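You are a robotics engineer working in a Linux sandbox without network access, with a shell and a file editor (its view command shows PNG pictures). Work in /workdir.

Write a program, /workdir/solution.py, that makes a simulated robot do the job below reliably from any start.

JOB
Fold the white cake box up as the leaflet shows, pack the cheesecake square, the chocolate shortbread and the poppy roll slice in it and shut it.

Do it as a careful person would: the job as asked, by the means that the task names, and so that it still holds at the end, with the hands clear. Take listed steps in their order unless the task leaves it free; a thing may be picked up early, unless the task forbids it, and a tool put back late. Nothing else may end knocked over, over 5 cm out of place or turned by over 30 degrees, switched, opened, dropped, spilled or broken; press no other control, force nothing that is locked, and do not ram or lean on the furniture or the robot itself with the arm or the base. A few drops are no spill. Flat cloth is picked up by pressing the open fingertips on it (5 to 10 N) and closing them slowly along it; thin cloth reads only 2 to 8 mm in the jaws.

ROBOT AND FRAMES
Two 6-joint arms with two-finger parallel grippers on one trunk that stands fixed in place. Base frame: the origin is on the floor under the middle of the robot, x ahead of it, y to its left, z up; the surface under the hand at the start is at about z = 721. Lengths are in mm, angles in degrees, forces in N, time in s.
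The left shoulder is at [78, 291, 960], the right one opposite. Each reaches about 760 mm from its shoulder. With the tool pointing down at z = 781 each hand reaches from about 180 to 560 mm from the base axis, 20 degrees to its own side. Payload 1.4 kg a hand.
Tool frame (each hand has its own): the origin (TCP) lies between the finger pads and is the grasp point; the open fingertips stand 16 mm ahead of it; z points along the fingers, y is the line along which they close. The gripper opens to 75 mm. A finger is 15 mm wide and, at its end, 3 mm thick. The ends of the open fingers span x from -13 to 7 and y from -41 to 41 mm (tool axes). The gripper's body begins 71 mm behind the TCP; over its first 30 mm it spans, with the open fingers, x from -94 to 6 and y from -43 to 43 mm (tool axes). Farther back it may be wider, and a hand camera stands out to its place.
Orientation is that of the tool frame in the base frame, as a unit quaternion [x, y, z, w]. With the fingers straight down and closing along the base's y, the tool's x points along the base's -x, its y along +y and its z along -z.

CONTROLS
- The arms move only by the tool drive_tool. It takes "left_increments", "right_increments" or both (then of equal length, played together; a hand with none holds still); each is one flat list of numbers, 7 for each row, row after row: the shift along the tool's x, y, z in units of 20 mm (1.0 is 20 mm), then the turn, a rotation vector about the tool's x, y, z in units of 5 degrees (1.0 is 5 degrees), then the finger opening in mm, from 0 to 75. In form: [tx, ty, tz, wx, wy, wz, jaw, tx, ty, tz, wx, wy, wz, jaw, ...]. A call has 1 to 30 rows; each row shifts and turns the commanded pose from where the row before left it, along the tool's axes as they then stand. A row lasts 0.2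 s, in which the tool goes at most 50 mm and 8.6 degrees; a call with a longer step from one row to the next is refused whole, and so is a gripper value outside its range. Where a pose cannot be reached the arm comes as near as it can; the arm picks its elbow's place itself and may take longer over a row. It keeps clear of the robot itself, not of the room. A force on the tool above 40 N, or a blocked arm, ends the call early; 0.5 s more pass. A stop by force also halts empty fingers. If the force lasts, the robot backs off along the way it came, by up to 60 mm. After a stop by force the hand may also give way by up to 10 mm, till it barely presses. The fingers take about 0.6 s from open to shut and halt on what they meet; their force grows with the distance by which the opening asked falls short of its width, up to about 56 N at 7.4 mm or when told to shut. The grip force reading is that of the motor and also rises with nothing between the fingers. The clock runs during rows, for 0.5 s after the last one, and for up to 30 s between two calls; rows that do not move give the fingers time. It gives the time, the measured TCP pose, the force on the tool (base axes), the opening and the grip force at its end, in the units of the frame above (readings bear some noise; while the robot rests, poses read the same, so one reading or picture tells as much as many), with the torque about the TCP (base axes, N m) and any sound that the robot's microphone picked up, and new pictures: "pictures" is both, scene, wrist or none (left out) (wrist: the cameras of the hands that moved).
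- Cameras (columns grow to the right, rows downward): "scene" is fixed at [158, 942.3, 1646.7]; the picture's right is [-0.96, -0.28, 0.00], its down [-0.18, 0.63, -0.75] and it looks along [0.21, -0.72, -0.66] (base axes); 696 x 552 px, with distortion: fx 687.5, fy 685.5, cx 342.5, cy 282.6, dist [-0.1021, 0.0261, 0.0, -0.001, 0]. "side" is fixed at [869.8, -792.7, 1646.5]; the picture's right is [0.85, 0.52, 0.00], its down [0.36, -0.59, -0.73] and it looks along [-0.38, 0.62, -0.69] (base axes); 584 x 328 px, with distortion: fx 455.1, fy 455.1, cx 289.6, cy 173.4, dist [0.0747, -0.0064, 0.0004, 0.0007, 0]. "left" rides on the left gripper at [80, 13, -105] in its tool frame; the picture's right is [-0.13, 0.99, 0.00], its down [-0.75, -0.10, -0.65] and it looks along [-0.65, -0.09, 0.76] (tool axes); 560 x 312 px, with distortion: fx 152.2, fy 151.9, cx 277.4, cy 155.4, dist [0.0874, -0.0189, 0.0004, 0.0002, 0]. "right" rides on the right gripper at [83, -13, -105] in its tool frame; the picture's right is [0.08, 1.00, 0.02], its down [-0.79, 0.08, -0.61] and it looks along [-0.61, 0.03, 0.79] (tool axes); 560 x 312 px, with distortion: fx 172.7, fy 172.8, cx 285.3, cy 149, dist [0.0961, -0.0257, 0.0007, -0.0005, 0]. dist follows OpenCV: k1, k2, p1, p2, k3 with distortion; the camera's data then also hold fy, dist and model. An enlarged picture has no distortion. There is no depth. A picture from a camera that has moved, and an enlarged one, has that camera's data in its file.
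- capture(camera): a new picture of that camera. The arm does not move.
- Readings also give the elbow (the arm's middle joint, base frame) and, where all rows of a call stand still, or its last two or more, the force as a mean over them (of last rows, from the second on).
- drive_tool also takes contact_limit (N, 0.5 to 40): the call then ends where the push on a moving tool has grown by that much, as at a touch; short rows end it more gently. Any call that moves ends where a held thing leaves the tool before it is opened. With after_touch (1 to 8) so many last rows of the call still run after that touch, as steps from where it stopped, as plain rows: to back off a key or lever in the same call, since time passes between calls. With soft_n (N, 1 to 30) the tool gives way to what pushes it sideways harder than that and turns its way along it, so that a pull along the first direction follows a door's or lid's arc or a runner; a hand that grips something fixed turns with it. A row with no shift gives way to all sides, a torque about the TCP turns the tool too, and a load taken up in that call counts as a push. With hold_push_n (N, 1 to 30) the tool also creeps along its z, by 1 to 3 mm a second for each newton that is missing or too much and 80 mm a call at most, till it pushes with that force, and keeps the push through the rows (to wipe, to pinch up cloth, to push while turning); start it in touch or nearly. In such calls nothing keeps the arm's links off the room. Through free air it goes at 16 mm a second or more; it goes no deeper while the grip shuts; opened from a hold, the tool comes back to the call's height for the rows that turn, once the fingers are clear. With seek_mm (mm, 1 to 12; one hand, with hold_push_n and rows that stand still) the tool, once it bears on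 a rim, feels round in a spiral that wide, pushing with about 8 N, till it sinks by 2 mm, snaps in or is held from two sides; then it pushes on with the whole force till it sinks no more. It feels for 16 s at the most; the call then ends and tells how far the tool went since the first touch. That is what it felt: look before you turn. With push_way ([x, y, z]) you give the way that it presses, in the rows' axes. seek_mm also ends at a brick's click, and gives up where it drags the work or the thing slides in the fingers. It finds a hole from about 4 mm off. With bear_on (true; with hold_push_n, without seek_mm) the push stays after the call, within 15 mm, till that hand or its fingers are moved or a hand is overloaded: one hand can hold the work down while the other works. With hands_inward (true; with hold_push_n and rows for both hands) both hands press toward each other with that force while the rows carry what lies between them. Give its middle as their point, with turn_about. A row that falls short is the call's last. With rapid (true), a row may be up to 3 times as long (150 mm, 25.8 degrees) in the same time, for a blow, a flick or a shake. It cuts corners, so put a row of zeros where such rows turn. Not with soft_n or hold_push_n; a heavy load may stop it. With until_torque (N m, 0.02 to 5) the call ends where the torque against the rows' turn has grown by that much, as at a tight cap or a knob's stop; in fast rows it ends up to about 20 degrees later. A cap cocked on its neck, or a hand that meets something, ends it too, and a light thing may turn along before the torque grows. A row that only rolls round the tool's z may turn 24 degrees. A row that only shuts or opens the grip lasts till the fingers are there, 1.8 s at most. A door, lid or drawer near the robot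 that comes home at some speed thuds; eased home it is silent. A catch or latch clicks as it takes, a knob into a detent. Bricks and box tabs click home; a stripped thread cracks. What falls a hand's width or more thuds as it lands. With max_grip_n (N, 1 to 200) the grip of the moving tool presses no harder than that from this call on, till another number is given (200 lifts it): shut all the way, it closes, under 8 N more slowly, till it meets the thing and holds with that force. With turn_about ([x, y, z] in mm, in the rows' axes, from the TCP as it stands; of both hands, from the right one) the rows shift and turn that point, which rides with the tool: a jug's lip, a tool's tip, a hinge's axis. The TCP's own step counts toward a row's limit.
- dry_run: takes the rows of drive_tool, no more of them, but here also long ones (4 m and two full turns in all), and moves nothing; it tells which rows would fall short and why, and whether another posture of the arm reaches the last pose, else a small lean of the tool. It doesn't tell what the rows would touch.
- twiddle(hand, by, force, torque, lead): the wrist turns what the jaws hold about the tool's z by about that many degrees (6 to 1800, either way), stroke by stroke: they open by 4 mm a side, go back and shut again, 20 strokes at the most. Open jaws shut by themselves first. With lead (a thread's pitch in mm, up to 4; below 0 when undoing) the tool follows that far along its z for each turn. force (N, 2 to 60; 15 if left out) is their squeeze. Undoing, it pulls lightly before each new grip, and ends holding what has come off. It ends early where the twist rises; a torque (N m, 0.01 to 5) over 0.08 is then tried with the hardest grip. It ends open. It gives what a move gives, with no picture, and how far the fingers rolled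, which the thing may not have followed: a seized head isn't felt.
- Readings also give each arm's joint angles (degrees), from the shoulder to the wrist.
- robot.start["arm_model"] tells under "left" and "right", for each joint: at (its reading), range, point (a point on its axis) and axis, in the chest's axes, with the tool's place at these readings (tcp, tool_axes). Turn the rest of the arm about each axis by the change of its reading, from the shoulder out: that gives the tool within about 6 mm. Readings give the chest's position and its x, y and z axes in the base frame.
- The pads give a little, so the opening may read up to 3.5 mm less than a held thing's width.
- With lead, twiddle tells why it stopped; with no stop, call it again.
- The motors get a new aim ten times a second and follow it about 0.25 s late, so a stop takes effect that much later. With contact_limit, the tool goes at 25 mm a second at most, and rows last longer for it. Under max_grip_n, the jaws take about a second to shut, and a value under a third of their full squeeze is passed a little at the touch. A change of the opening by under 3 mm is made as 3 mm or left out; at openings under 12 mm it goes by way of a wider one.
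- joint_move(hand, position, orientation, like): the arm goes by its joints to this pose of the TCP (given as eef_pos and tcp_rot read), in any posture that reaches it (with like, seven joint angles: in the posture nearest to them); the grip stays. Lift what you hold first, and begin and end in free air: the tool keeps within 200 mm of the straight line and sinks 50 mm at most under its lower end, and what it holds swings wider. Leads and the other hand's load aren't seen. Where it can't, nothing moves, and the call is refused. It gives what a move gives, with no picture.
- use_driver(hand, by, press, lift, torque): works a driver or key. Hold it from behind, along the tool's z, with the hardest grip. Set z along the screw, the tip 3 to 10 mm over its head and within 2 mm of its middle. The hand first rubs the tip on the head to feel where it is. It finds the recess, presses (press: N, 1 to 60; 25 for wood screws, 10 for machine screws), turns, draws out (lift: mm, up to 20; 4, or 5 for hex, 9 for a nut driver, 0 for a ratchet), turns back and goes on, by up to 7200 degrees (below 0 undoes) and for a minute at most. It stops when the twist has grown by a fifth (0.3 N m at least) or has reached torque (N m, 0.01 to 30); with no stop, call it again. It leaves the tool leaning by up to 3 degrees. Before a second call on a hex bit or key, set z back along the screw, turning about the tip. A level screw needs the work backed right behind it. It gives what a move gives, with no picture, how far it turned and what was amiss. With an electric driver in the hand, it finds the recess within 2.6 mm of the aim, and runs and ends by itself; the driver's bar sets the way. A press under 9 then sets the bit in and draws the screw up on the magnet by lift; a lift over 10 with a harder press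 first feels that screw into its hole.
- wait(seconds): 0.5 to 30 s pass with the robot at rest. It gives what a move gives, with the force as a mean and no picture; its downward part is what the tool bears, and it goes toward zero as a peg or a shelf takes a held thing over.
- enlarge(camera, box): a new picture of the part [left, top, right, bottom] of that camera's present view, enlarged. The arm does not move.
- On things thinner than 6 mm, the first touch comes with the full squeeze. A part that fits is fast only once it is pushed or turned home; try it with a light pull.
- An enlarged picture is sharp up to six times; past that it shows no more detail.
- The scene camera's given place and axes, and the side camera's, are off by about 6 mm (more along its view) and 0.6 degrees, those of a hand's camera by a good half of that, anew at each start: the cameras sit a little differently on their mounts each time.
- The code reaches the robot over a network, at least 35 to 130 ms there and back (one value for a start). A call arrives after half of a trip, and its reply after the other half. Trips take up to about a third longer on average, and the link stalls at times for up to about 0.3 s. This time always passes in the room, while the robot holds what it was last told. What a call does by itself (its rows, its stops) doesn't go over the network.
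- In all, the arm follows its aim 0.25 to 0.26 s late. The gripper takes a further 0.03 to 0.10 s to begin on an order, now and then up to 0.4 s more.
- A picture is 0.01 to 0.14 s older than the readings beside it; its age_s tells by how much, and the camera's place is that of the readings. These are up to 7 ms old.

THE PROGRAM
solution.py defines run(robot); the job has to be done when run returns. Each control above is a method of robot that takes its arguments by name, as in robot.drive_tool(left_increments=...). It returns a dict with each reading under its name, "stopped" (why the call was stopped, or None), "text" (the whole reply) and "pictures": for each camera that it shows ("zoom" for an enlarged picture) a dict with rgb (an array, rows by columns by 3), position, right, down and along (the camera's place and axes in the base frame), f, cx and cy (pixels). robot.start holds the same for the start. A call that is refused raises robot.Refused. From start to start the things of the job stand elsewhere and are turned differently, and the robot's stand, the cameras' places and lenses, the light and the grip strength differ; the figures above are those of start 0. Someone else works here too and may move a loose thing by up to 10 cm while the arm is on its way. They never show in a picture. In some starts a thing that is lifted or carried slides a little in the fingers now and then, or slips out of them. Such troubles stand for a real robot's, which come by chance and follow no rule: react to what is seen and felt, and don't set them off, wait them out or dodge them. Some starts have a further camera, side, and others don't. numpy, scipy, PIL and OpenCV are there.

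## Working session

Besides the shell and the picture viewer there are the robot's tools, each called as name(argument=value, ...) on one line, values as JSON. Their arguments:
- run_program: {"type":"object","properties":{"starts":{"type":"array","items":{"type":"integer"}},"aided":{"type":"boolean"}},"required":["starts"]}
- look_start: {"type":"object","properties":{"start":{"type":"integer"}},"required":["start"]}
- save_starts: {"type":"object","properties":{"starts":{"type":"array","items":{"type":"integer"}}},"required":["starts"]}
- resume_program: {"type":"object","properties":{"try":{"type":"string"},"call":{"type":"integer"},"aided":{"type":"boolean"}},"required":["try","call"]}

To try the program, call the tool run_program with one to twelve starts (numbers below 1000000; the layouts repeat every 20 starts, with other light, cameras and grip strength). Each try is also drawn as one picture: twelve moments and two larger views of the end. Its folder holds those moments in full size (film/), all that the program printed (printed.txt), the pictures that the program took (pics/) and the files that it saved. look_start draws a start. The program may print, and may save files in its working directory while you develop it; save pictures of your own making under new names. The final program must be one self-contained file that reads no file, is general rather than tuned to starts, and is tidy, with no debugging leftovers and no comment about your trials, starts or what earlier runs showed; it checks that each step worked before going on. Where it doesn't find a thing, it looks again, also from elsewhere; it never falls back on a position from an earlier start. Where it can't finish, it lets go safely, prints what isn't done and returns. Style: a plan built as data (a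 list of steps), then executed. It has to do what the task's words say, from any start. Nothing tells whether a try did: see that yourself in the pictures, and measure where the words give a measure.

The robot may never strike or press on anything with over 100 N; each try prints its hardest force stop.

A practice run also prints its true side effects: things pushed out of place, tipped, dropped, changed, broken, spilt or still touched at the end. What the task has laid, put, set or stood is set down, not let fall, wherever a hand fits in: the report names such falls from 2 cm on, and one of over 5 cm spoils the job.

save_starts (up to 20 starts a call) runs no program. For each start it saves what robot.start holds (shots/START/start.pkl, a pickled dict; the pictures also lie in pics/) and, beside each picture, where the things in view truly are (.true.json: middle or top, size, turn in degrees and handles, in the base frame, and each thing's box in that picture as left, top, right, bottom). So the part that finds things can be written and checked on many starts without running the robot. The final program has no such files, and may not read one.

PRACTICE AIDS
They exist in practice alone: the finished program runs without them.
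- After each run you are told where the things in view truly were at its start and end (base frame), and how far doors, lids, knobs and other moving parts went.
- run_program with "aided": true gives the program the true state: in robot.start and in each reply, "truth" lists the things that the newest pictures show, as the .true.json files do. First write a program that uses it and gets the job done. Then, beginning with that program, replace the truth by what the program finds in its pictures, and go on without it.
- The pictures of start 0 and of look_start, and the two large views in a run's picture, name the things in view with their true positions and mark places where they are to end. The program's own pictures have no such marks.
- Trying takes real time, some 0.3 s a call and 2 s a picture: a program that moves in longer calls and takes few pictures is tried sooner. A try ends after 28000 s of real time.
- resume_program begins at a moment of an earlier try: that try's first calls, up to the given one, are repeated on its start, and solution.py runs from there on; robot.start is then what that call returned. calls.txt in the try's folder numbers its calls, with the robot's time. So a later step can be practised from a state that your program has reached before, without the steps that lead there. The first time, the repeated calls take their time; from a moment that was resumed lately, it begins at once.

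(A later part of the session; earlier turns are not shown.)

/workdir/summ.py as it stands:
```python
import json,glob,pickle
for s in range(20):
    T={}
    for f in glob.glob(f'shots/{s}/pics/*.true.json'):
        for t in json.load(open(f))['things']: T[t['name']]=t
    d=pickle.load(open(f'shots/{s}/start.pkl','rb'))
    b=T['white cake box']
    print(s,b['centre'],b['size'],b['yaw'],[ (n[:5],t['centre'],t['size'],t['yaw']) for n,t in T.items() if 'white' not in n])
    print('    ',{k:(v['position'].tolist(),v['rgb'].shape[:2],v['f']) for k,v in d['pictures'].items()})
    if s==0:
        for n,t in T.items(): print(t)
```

View /workdir/pics/m.png

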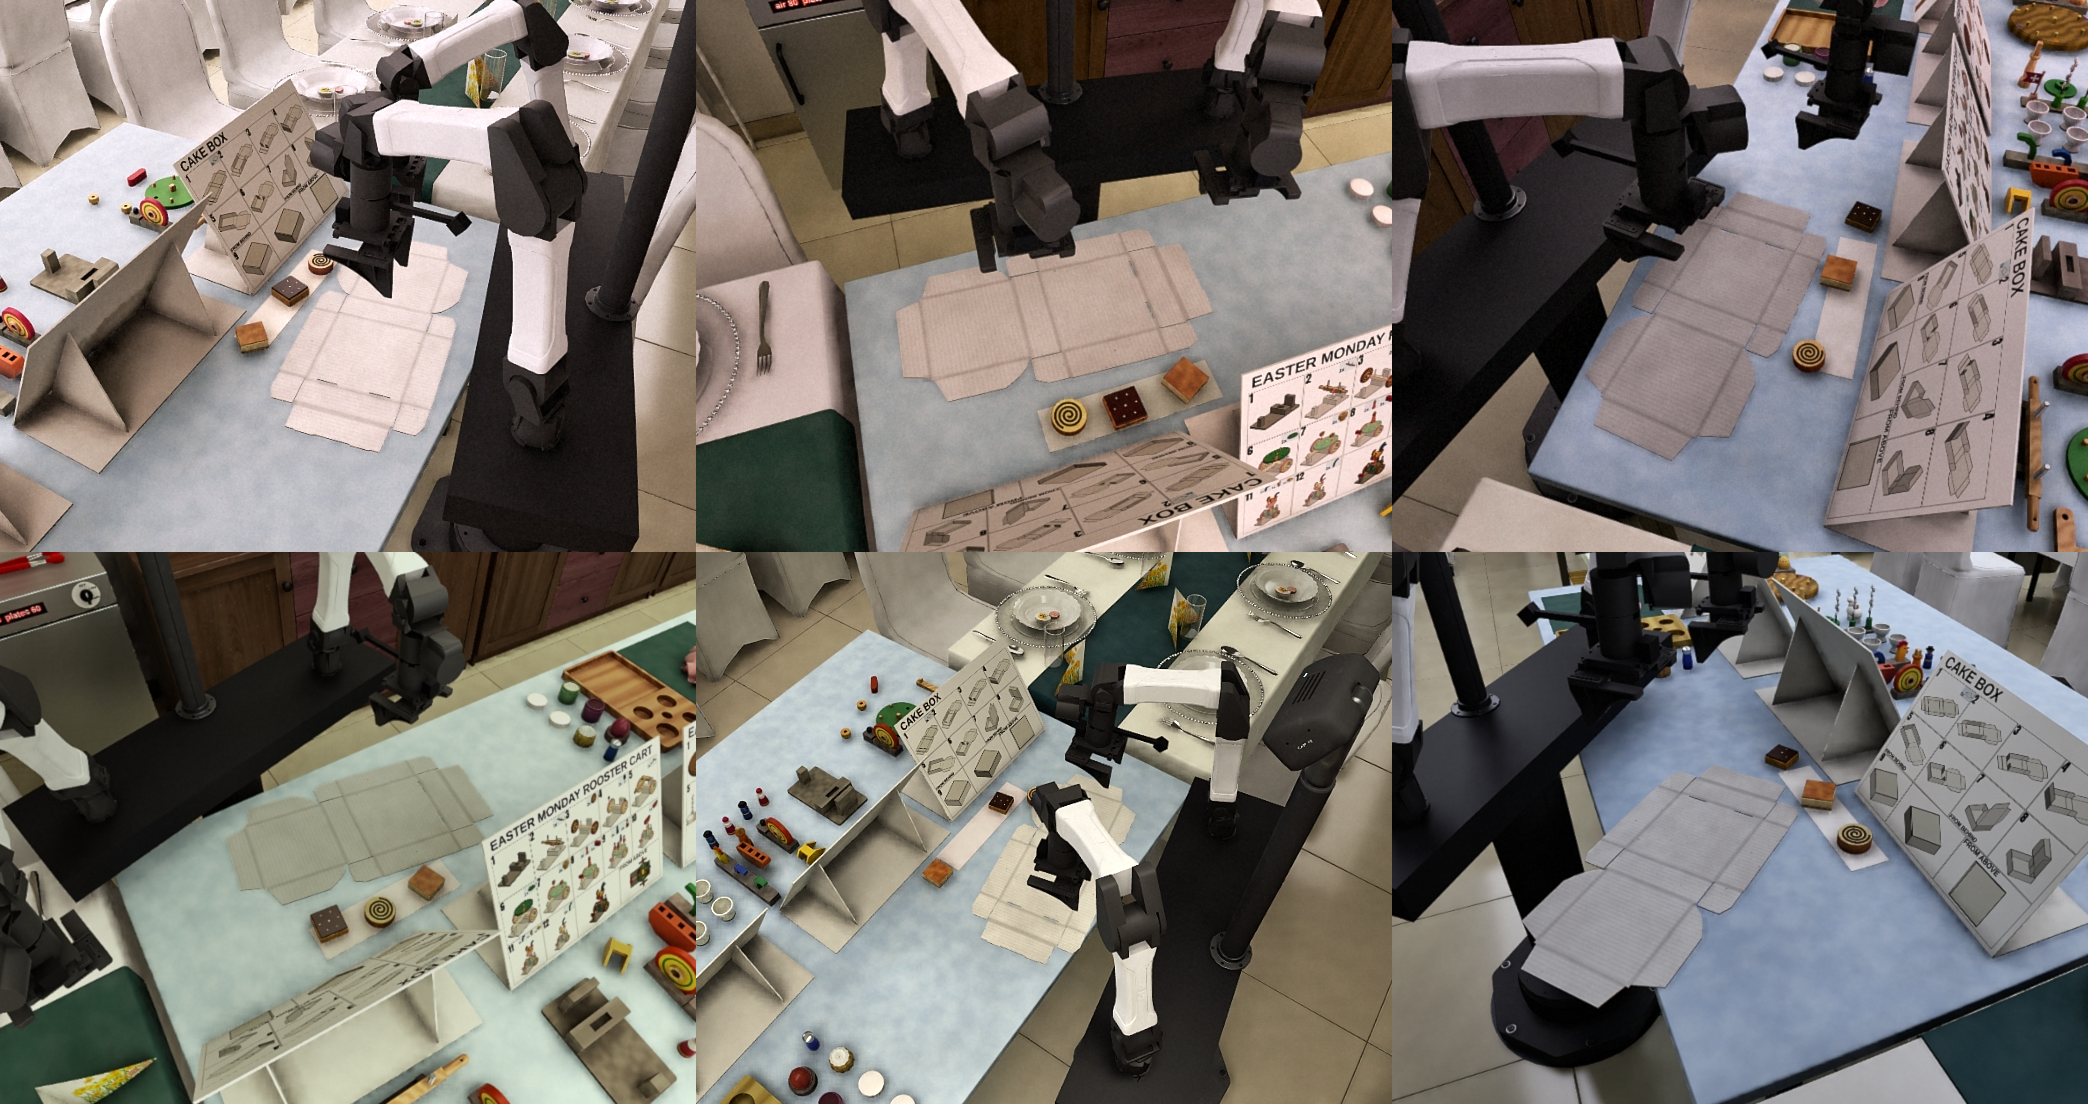

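```bash
cd /workdir; ls runs/002_start0 runs/002_start0/*/; python3 -c "
from PIL import Image
for k in (1,2):
  W=Image.new('RGB',(696*3,552*2))
  for i in range(6): W.paste(Image.open(f'shots/{i+6*k}/pics/000_scene.png'),(696*(i%3),552*(i//3)))
  W.save(f'pics/m{k}.png')
W=Image.new('RGB',(696*2,552))
for i in range(2): W.paste(Image.open(f'shots/{i+18}/pics/000_scene.png'),(696*(i%3),552*(i//3)))
W.save(f'pics/m3.png')
"
```

```text
runs/002_start0:
calls.txt
film
film.png
pics
printed.txt
solution.py

runs/002_start0/film/:
00_0s.png
01_0s.png
02_0s.png
03_0s.png
04_0s.png
05_0s.png
06_0s.png
07_0s.png
08_0s.png
09_0s.png
10_0s.png
11_0s.png

runs/002_start0/pics/:
000_left.json
000_left.png
000_right.json
000_right.png
000_scene.json
000_scene.png
000_side.json
000_side.png
001_zoom.json
001_zoom.png
002_zoom.json
002_zoom.png
003_zoom.json
003_zoom.png
004_zoom.json
004_zoom.png
005_zoom.json
005_zoom.png
006_zoom.json
006_zoom.png
```

View /workdir/pics/m1.png

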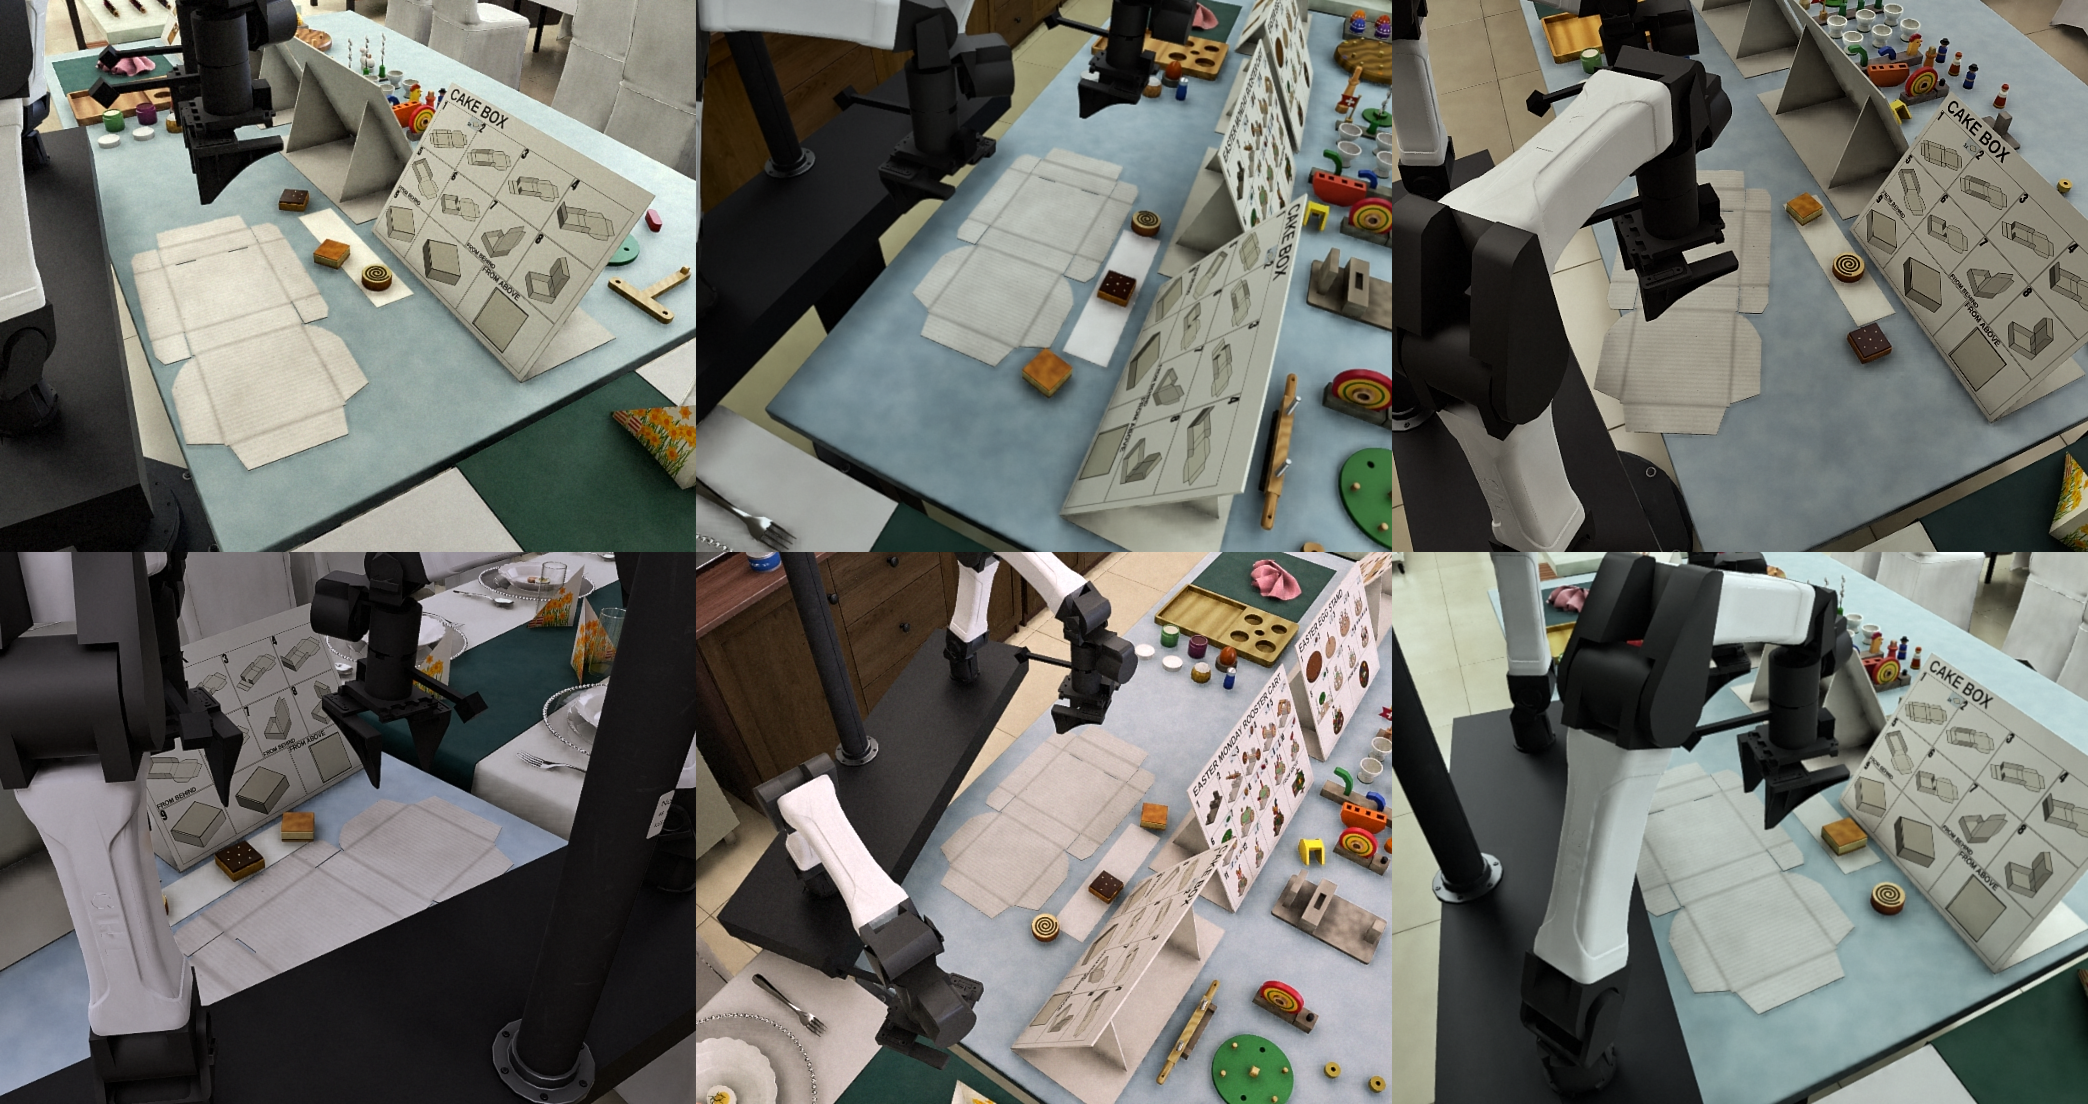

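View /workdir/pics/m2.png

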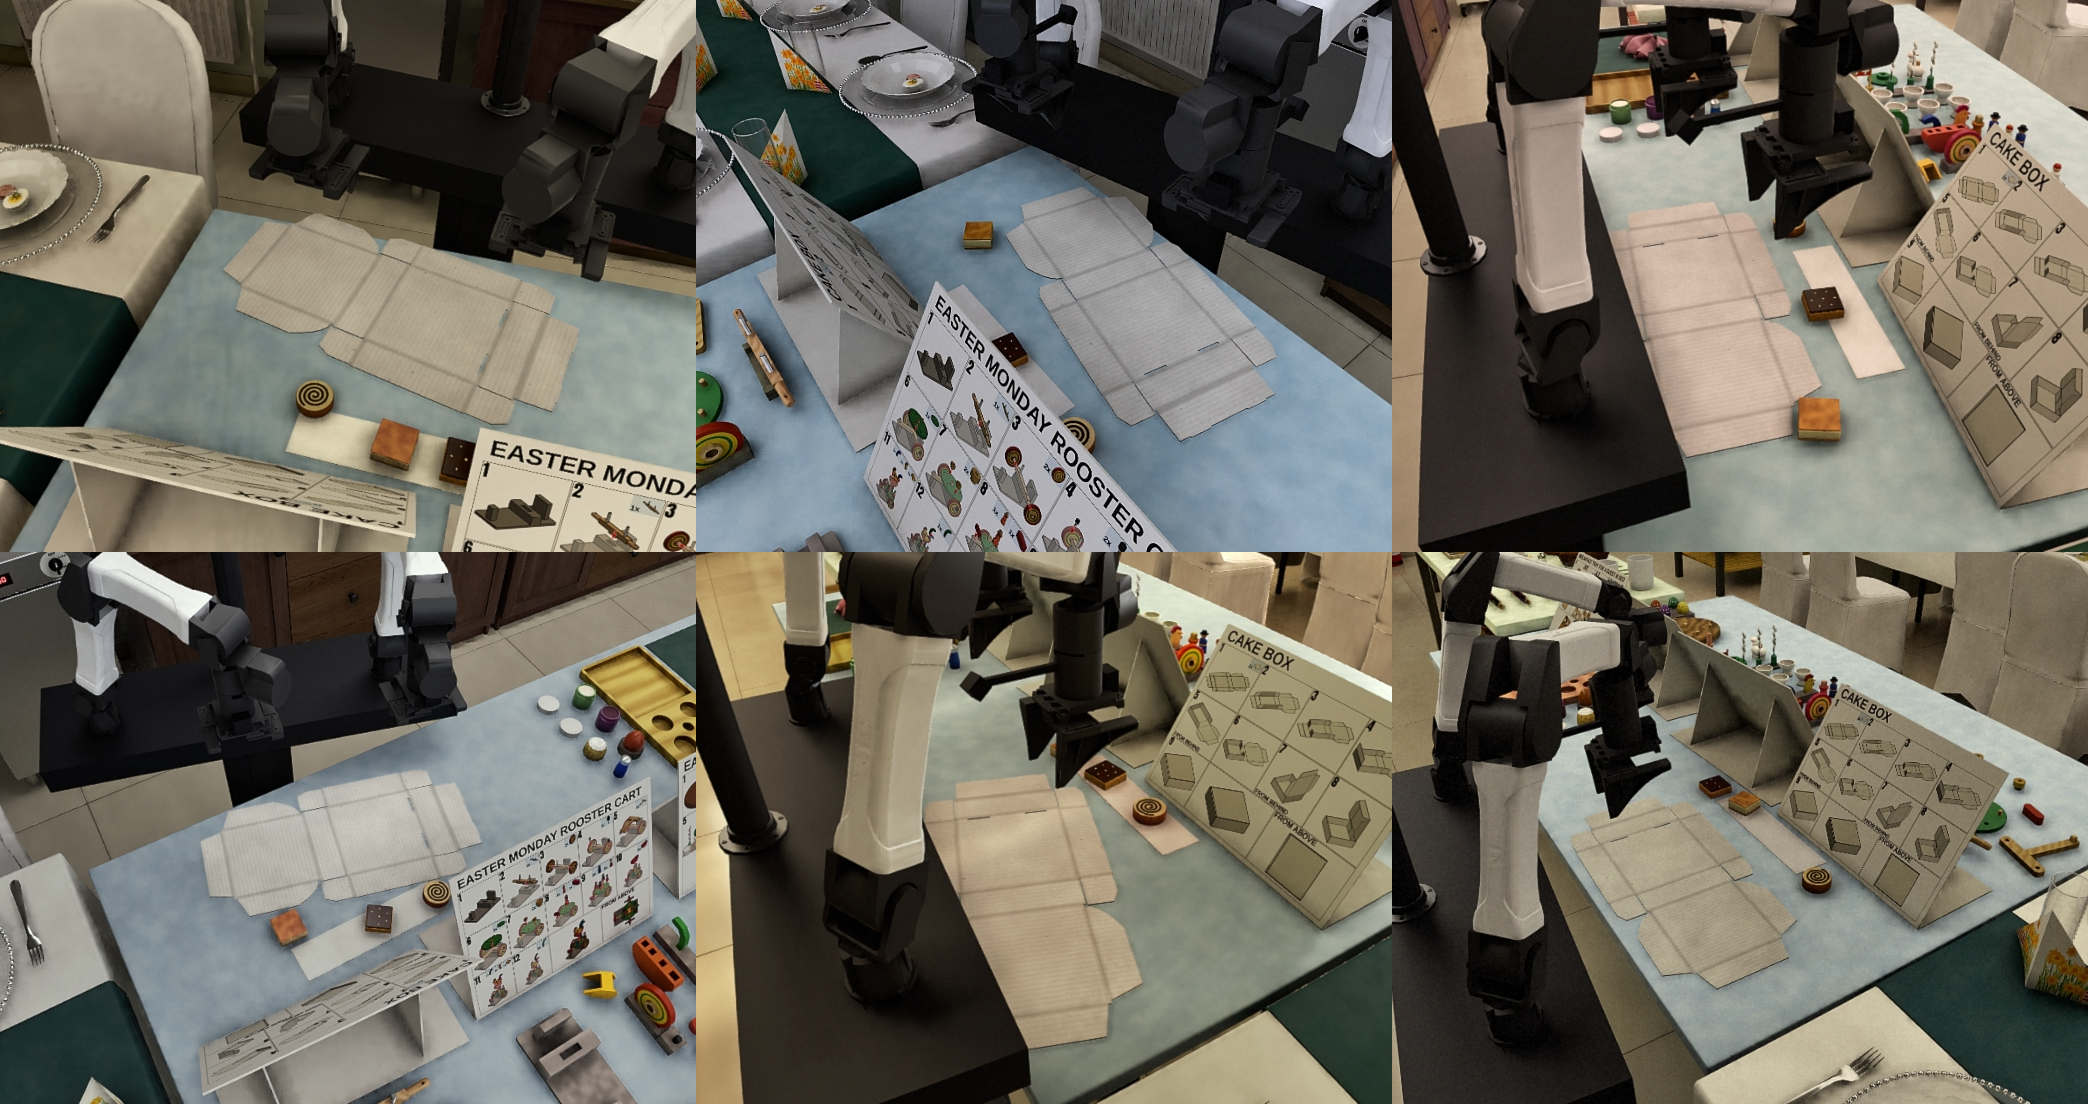

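View /workdir/pics/m3.png

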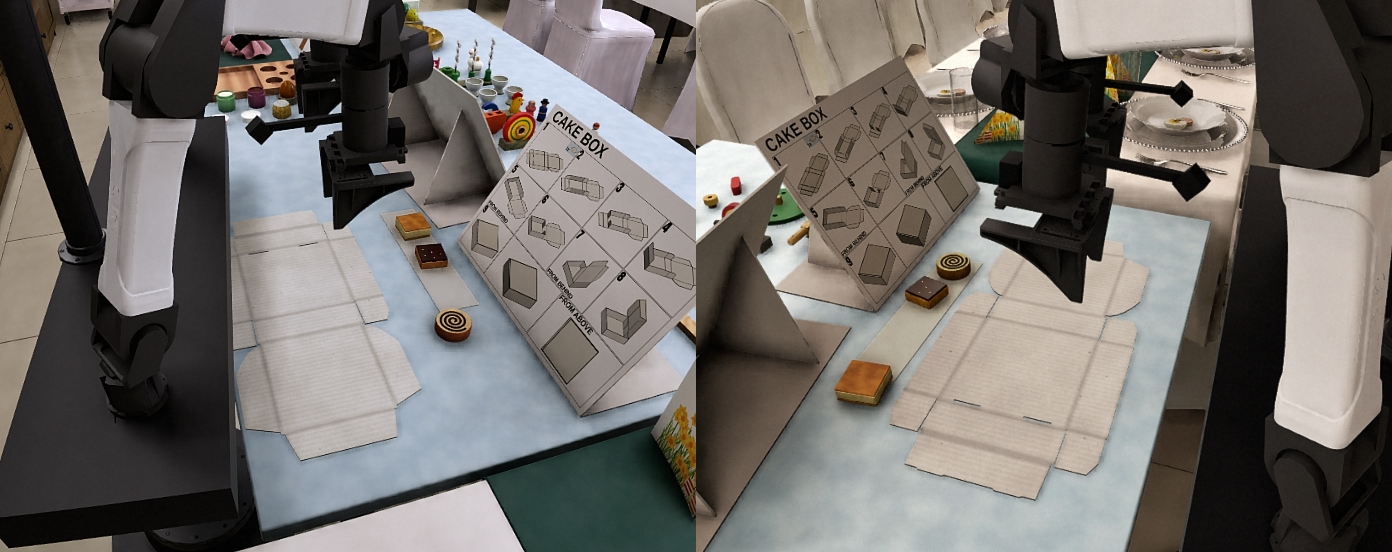

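```bash
cd /workdir; cat > solution.py <<'E'
import numpy as np, cv2
def run(robot):
    P=robot.start['pictures']['scene']
    # leaflet corners in the scene picture
    src=np.float32([[448,81],[655,194],[521,380],[373,232]])
    K=np.array([[P['f'],0,P['cx']],[0,P['fy'],P['cy']],[0,0,1]])
    n=cv2.undistortPoints(src[:,None],K,P['dist'])[:,0]
    W,H=2000,1500
    Hm=cv2.getPerspectiveTransform(np.float32([[0,0],[W,0],[W,H],[0,H]]),n)
    R0=np.array([P['right'],P['down'],P['along']])
    out=np.zeros((H,W,3),np.uint8)
    for x in range(370,660,100):
        for y in range(80,380,78):
            z=robot.enlarge(camera='scene',box=[x,y,x+112,y+88])['pictures']['zoom']
            Kz=np.array([[z['f'],0,z['cx']],[0,z['f'],z['cy']],[0,0,1]])
            Rz=np.array([z['right'],z['down'],z['along']])
            M=Kz@Rz@R0.T@Hm
            w=cv2.warpPerspective(z['rgb'],M,(W,H),flags=cv2.WARP_INVERSE_MAP|cv2.INTER_CUBIC)
            m=cv2.warpPerspective(np.full(z['rgb'].shape[:2],255,np.uint8),M,(W,H),flags=cv2.WARP_INVERSE_MAP)
            m=cv2.erode(m,np.ones((7,7)))==255
            out[m]=w[m]
    cv2.imwrite('leaf.png',out[...,::-1])
E
```

```text
(no output)
```

run_program(starts=[6])

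```text
start 6: the program ran to its end; ended at 2 s after 12 calls; force stops 0; side effects: none; picture: runs/003_start6/film.png
truly, at the start (base frame, mm): white cake box middle [329.0, -12.0, 727.0], turned -179.0 degrees; cheesecake square middle [522.0, -16.0, 739.0], turned 129.0 degrees; white cake box inside top [329.0, -13.0, 728.0], turned -179.0 degrees; chocolate shortbread middle [519.0, 185.0, 737.0], turned -122.0 degrees; poppy roll slice middle [567.0, -105.0, 739.0], turned -83.0 degrees; white cake box front wall middle [327.0, 104.0, 727.0], turned to -0.0 degrees (shut 90.0, open 0.0); white cake box wall top middle [326.0, 132.0, 727.0], turned to -0.0 degrees (shut 90.0, open 0.0); white cake box inner wall middle [325.0, 160.0, 727.0], turned to -0.0 degrees (shut 90.0, open 0.0); white cake box right front ear middle [215.0, 102.0, 727.0], turned to -0.0 degrees (shut 90.0, open 0.0); white cake box left front ear middle [438.0, 107.0, 727.0], turned to -0.0 degrees (shut 90.0, open 0.0); white cake box back wall middle [332.0, -128.0, 727.0], turned to -0.0 degrees (shut 90.0, open 0.0); white cake box right side middle [217.0, -15.0, 727.0], turned to 0.0 degrees (shut 90.0, open 0.0); white cake box right back ear middle [220.0, -130.0, 727.0], turned to 0.0 degrees (shut 90.0, open 0.0); white cake box left side middle [441.0, -9.0, 727.0], turned to 0.0 degrees (shut 90.0, open 0.0); white cake box lid middle [335.0, -240.0, 727.0], turned to 0.0 degrees (shut 90.0, open 0.0); white cake box right lid wing middle [232.0, -246.0, 727.0], turned to 0.0 degrees (shut 90.0, open 0.0)
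truly, at the end (base frame, mm): white cake box middle [329.0, -12.0, 727.0], turned -179.0 degrees; cheesecake square middle [522.0, -16.0, 739.0], turned 129.0 degrees; white cake box inside top [329.0, -13.0, 728.0], turned -179.0 degrees; chocolate shortbread middle [519.0, 185.0, 737.0], turned -122.0 degrees; poppy roll slice middle [567.0, -105.0, 739.0], turned -83.0 degrees; white cake box front wall middle [327.0, 104.0, 727.0], turned to -0.0 degrees (shut 90.0, open 0.0); white cake box wall top middle [326.0, 132.0, 727.0], turned to -0.0 degrees (shut 90.0, open 0.0); white cake box inner wall middle [325.0, 160.0, 727.0], turned to -0.0 degrees (shut 90.0, open 0.0); white cake box right front ear middle [215.0, 102.0, 727.0], turned to -0.0 degrees (shut 90.0, open 0.0); white cake box left front ear middle [438.0, 107.0, 727.0], turned to -0.0 degrees (shut 90.0, open 0.0); white cake box back wall middle [332.0, -128.0, 727.0], turned to -0.0 degrees (shut 90.0, open 0.0); white cake box right side middle [217.0, -15.0, 727.0], turned to 0.0 degrees (shut 90.0, open 0.0); white cake box right back ear middle [220.0, -130.0, 727.0], turned to 0.0 degrees (shut 90.0, open 0.0); white cake box left side middle [441.0, -9.0, 727.0], turned to 0.0 degrees (shut 90.0, open 0.0); white cake box lid middle [335.0, -240.0, 727.0], turned to 0.0 degrees (shut 90.0, open 0.0); white cake box right lid wing middle [232.0, -246.0, 727.0], turned to 0.0 degrees (shut 90.0, open 0.0)
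truly, parts that move: white cake box front wall turns from 90 (shut) to 0 (open) degrees: -0 at the start, -0 to -0 on the way, -0 at the end; white cake box wall top turns from 90 (shut) to 0 (open) degrees: -0 at the start, -0 to -0 on the way, -0 at the end; white cake box inner wall turns from 90 (shut) to 0 (open) degrees: -0 at the start, -0 to -0 on the way, -0 at the end; white cake box right front ear turns from 90 (shut) to 0 (open) degrees: -0 at the start, -0 to -0 on the way, -0 at the end; white cake box left front ear turns from 90 (shut) to 0 (open) degrees: -0 at the start, -0 to -0 on the way, -0 at the end; white cake box back wall turns from 90 (shut) to 0 (open) degrees: -0 at the start, -0 to -0 on the way, -0 at the end; white cake box right side turns from 90 (shut) to 0 (open) degrees: 0 at the start, 0 to 0 on the way, 0 at the end; white cake box right back ear turns from 90 (shut) to 0 (open) degrees: 0 at the start, 0 to 0 on the way, 0 at the end
```

View /workdir/runs/003_start6/leaf.png

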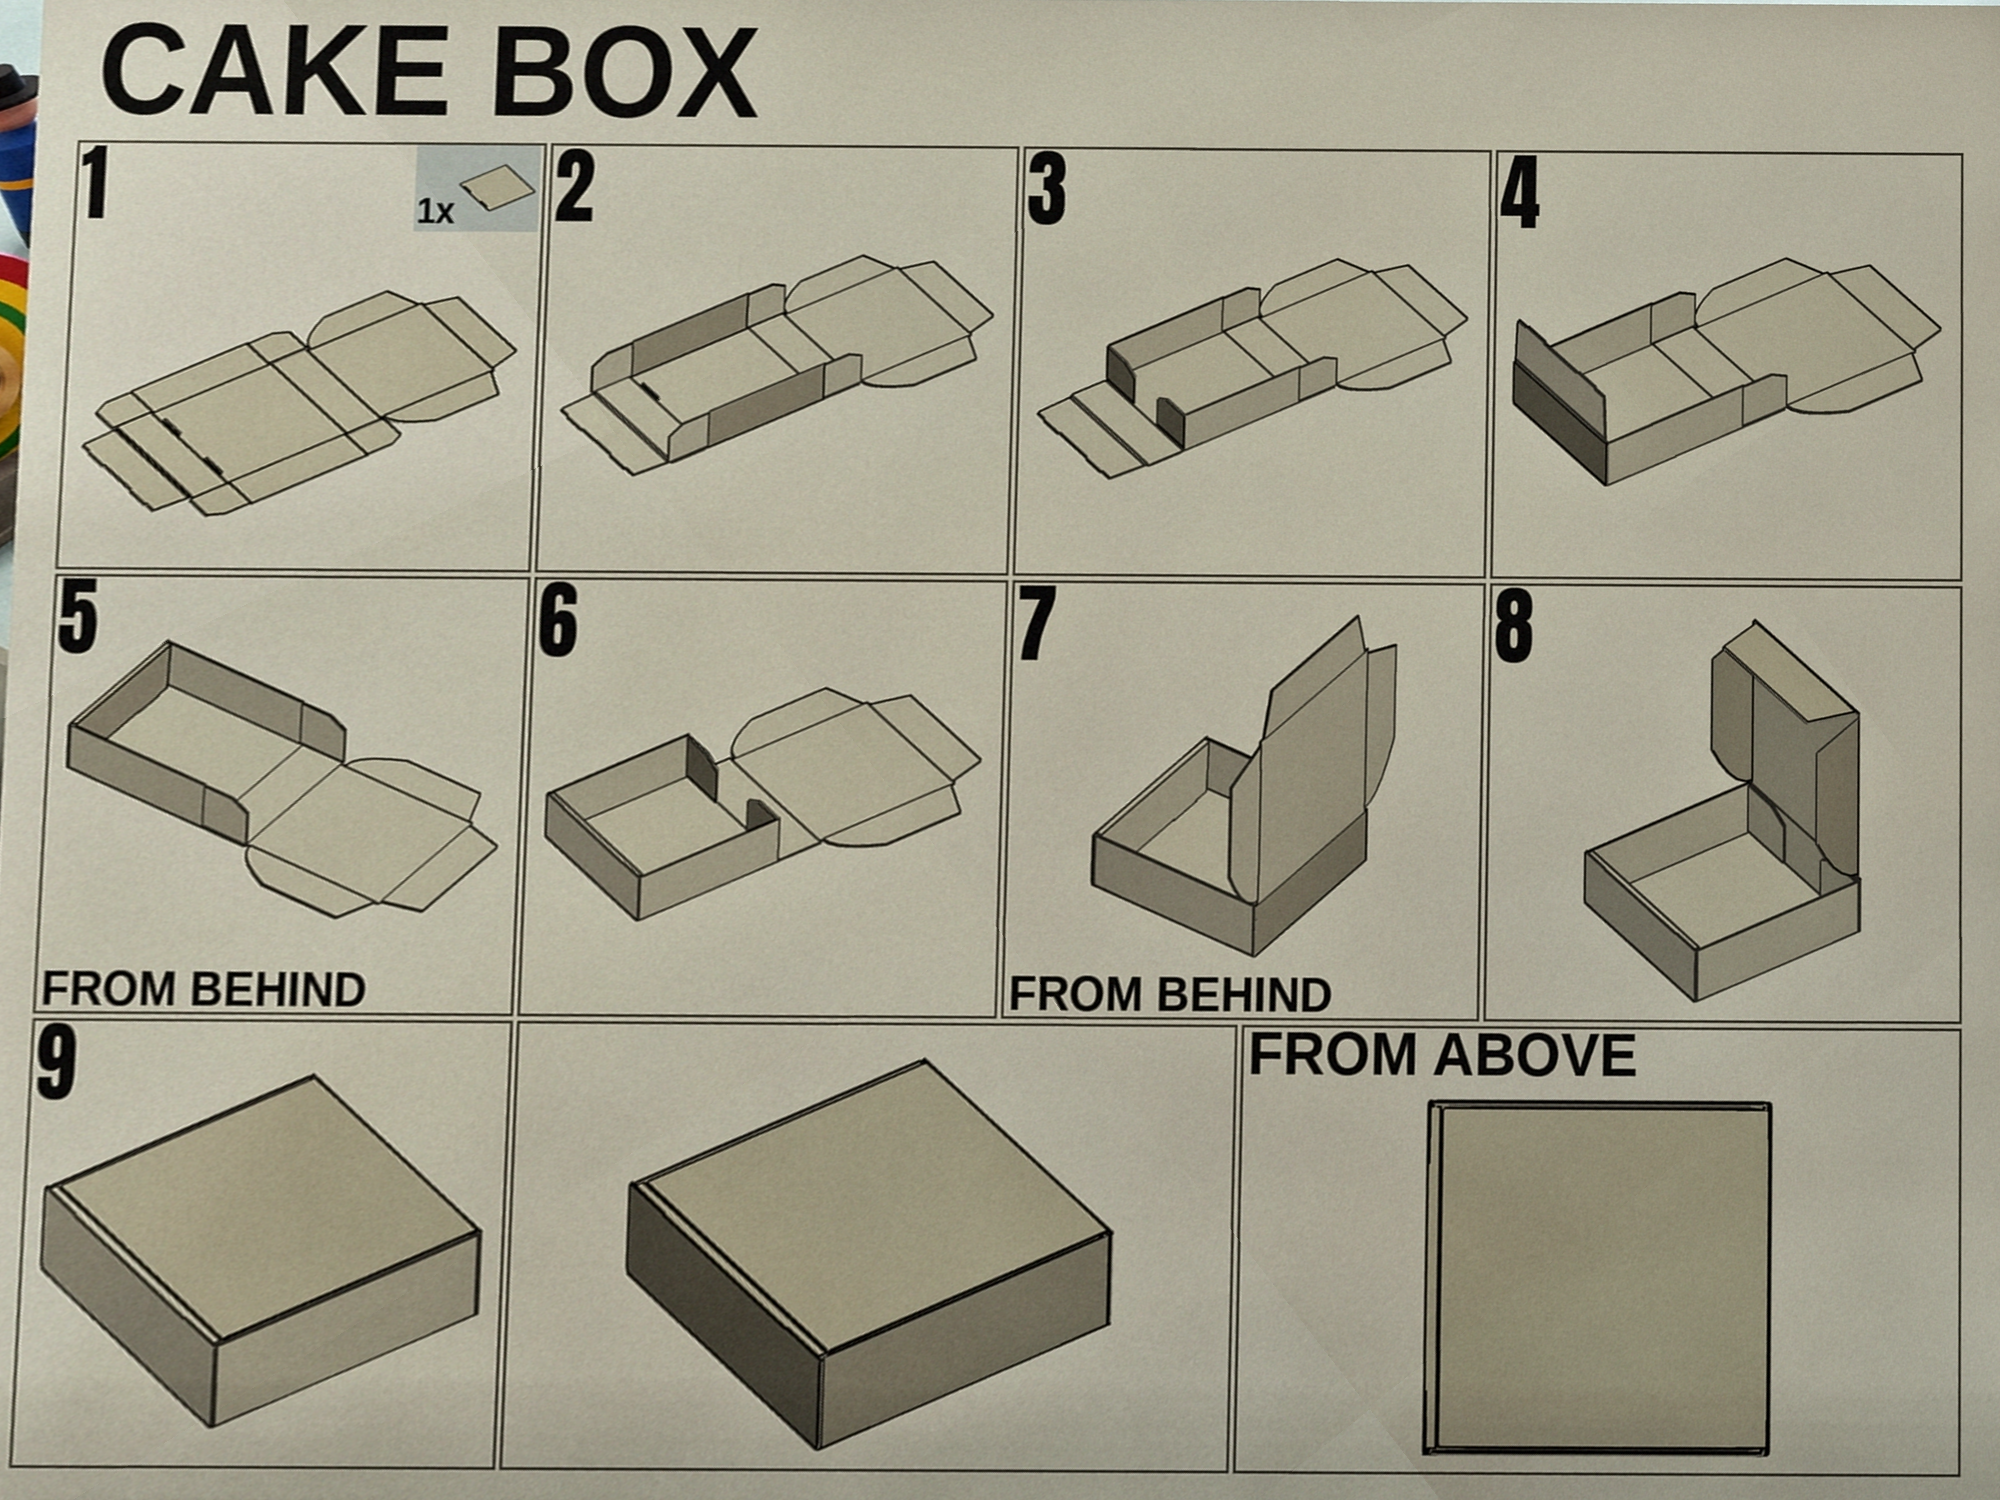

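```bash
cd /workdir
cat > solution.py <<'E'
import numpy as np, cv2, pickle
def run(robot):
    L=[]
    def d(**k):
        r=robot.drive_tool(**k); print(k.keys()); print(r['text']); print(); L.append(r); return r
    print([t['name'] for t in robot.start['truth']] if isinstance(robot.start['truth'],list) else robot.start['truth'].keys())
    d(left_increments=[0,0,0,0,0,0,75])
    d(left_increments=[0,2,0,0,0,0,75]*6, right_increments=[0,-2,0,0,0,0,75]*6)
    d(left_increments=[0,0,0,0,0,0,75])
    d(left_increments=[0,0,0,0,0,0,0],pictures='both')
    print(L[-1].keys()); print(L[-2].keys())
    print(robot.dry_run(left_increments=[-30,0,0,0,0,0,0]))
    Z=[]
    for x in range(210,560,110):
        for y in range(195,420,85):
            Z.append(robot.enlarge(camera='scene',box=[x,y,x+130,y+103]))
    print(Z[-1]['truth'])
    pickle.dump((robot.start,L,Z),open('d.pkl','wb'))
E
```

```text
(no output)
```

run_program(starts=[12], aided=true)

```text
start 12: the program ran to its end; ended at 5 s after 17 calls; force stops 0; side effects: none; picture: runs/004_start12/film.png
truly, at the start (base frame, mm): white cake box middle [369.0, 17.0, 722.0], turned 175.0 degrees; cheesecake square middle [599.0, 23.0, 734.0], turned -178.0 degrees; white cake box inside top [369.0, 16.0, 723.0], turned 175.0 degrees; chocolate shortbread middle [590.0, 114.0, 732.0], turned -84.0 degrees; poppy roll slice middle [575.0, -102.0, 732.0], turned -52.0 degrees; white cake box front wall middle [379.0, 132.0, 722.0], turned to -0.0 degrees (shut 90.0, open 0.0); white cake box wall top middle [381.0, 161.0, 722.0], turned to -0.0 degrees (shut 90.0, open 0.0); white cake box lid middle [350.0, -210.0, 722.0], turned to 0.0 degrees (shut 90.0, open 0.0); white cake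 box inner wall middle [384.0, 188.0, 722.0], turned to -0.0 degrees (shut 90.0, open 0.0); white cake box back wall middle [359.0, -98.0, 722.0], turned to -0.0 degrees (shut 90.0, open 0.0); white cake box right front ear middle [268.0, 142.0, 722.0], turned to -0.0 degrees (shut 90.0, open 0.0); white cake box left lid wing middle [452.0, -222.0, 722.0], turned to 0.0 degrees (shut 90.0, open 0.0); white cake box right lid wing middle [247.0, -205.0, 722.0], turned to 0.0 degrees (shut 90.0, open 0.0); white cake box left front ear middle [490.0, 124.0, 722.0], turned to -0.0 degrees (shut 90.0, open 0.0); white cake box left back ear middle [471.0, -107.0, 722.0], turned to 0.0 degrees (shut 90.0, open 0.0); white cake box right back ear middle [248.0, -88.0, 722.0], turned to 0.0 degrees (shut 90.0, open 0.0)
truly, at the end (base frame, mm): white cake box middle [369.0, 17.0, 722.0], turned 175.0 degrees; cheesecake square middle [599.0, 23.0, 734.0], turned -178.0 degrees; white cake box inside top [369.0, 16.0, 723.0], turned 175.0 degrees; chocolate shortbread middle [590.0, 114.0, 732.0], turned -84.0 degrees; poppy roll slice middle [575.0, -102.0, 732.0], turned -52.0 degrees; fork middle [376.0, -560.0, 766.0], turned 7.0 degrees; white cake box lid flap middle [341.0, -317.0, 722.0], turned to 0.0 degrees (shut 90.0, open 0.0); white cake box inner wall middle [384.0, 188.0, 722.0], turned to -0.0 degrees (shut 90.0, open 0.0); white cake box lid middle [350.0, -210.0, 722.0], turned to 0.0 degrees (shut 90.0, open 0.0); white cake box left lid wing middle [452.0, -222.0, 722.0], turned to 0.0 degrees (shut 90.0, open 0.0); white cake box wall top middle [381.0, 161.0, 722.0], turned to -0.0 degrees (shut 90.0, open 0.0); white cake box right lid wing middle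 [247.0, -205.0, 722.0], turned to 0.0 degrees (shut 90.0, open 0.0); white cake box front wall middle [379.0, 132.0, 722.0], turned to -0.0 degrees (shut 90.0, open 0.0); white cake box right front ear middle [268.0, 142.0, 722.0], turned to -0.0 degrees (shut 90.0, open 0.0); white cake box left front ear middle [490.0, 124.0, 722.0], turned to -0.0 degrees (shut 90.0, open 0.0); boiled egg half middle [443.0, -730.0, 777.0], turned -171.0 degrees
truly, parts that move: white cake box front wall turns from 90 (shut) to 0 (open) degrees: -0 at the start, -0 to -0 on the way, -0 at the end; white cake box wall top turns from 90 (shut) to 0 (open) degrees: -0 at the start, -0 to -0 on the way, -0 at the end; white cake box lid turns from 90 (shut) to 0 (open) degrees: 0 at the start, 0 to 0 on the way, 0 at the end; white cake box inner wall turns from 90 (shut) to 0 (open) degrees: -0 at the start, -0 to -0 on the way, -0 at the end; white cake box back wall turns from 90 (shut) to 0 (open) degrees: -0 at the start, -0 to -0 on the way, -0 at the end; white cake box right front ear turns from 90 (shut) to 0 (open) degrees: -0 at the start, -0 to -0 on the way, -0 at the end; white cake box left lid wing turns from 90 (shut) to 0 (open) degrees: 0 at the start, 0 to 0 on the way, 0 at the end; white cake box right lid wing turns from 90 (shut) to 0 (open) degrees: 0 at the start, 0 to 0 on the way, 0 at the end
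}, {'name': 'chocolate shortbread', 'centre': [590.0, 114.0, 732.0], 'size': [56.0, 56.0, 19.0], 'yaw': -84.0, 'tilt': 0, 'foot_top_z': [723.0, 742.0]}, {'name': 'poppy roll slice', 'centre': [575.0, -102.0, 732.0], 'size': [52.0, 52.0, 19.0], 'yaw': -52.0, 'tilt': 3, 'foot_top_z': [720.0, 744.0]}, {'name': 'fork', 'centre': [376.0, -560.0, 766.0], 'size': [190.0, 24.0, 12.0], 'yaw': 7.0, 'tilt': 0, 'foot_top_z': [761.0, 772.0]}, {'name': 'white cake box lid flap', 'centre': [341.0, -317.0, 722.0], 'handles': [[340.0, -332.0, 722.0]], 'moves': 'turns', 'axis': [-1.0, 0.08, 0.0], 'pivot': [343.0, -296.0, 722.0], 'now': 0.0, 'shut_open': [90.0, 0.0]}, {'name': 'white cake box inner wall', 'centre': [384.0, 188.0, 722.0], 'handles': [[385.0, 206.0, 722.0]], 'moves': 'turns', 'axis': [1.0, -0.08, 0.0], 'pivot': [382.0, 163.0, 722.0], 'now': -0.0, 'shut_open': [90.0, 0.0]}, {'name': 'white cake box lid', 'centre': [350.0, -210.0, 722.0], 'moves': 'turns', 'axis': [-1.0, 0.08, 0.0], 'pivot': [357.0, -124.0, 722.0], 'now': 0.0, 'shut_open': [90.0, 0.0]}, {'name': 'white cake box left lid wing', 'centre': [452.0, -222.0, 722.0], 'handles': [[468.0, -236.0, 722.0]], 'moves': 'turns', 'axis': [-0.08, -1.0, 0.0], 'pivot': [432.0, -217.0, 722.0], 'now': 0.0, 'shut_open': [90.0, 0.0]}, {'name': 'white cake box wall top', 'centre': [381.0, 161.0, 722.0], 'moves': 'turns', 'axis': [1.0, -0.08, 0.0], 'pivot': [381.0, 158.0, 722.0], 'now': -0.0, 'shut_open': [90.0, 0.0]}, {'name': 'white cake box right lid wing', 'centre': [247.0, -205.0, 722.0], 'handles': [[230.0, -216.0, 722.0]], 'moves': 'turns', 'axis': [0.08, 1.0, 0.0], 'pivot': [268.0, -203.0, 722.0], 'now': 0.0, 'shut_open': [90.0, 0.0]}, {'name': 'white cake box front wall', 'centre': [379.0, 132.0, 722.0], 'moves': 'turns', 'axis':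 [1.0, -0.08, 0.0], 'pivot': [377.0, 106.0, 722.0], 'now': -0.0, 'shut_open': [90.0, 0.0]}, {'name': 'white cake box right front ear', 'centre': [268.0, 142.0, 722.0], 'handles': [[274.0, 165.0, 722.0]], 'moves': 'turns', 'axis': [1.0, -0.08, 0.0], 'pivot': [264.0, 113.0, 722.0], 'now': -0.0, 'shut_open': [90.0, 0.0]}, {'name': 'white cake box left front ear', 'centre': [490.0, 124.0, 722.0], 'handles': [[482.0, 147.0, 722.0]], 'moves': 'turns', 'axis': [1.0, -0.08, 0.0], 'pivot': [489.0, 94.0, 722.0], 'now': -0.0, 'shut_open': [90.0, 0.0]}, {'name': 'boiled egg half', 'centre': [443.0, -730.0, 777.0], 'size': [51.0, 38.0, 17.0], 'yaw': -171.0, 'tilt': 0, 'foot_top_z': [769.0, 785.0]}]
```

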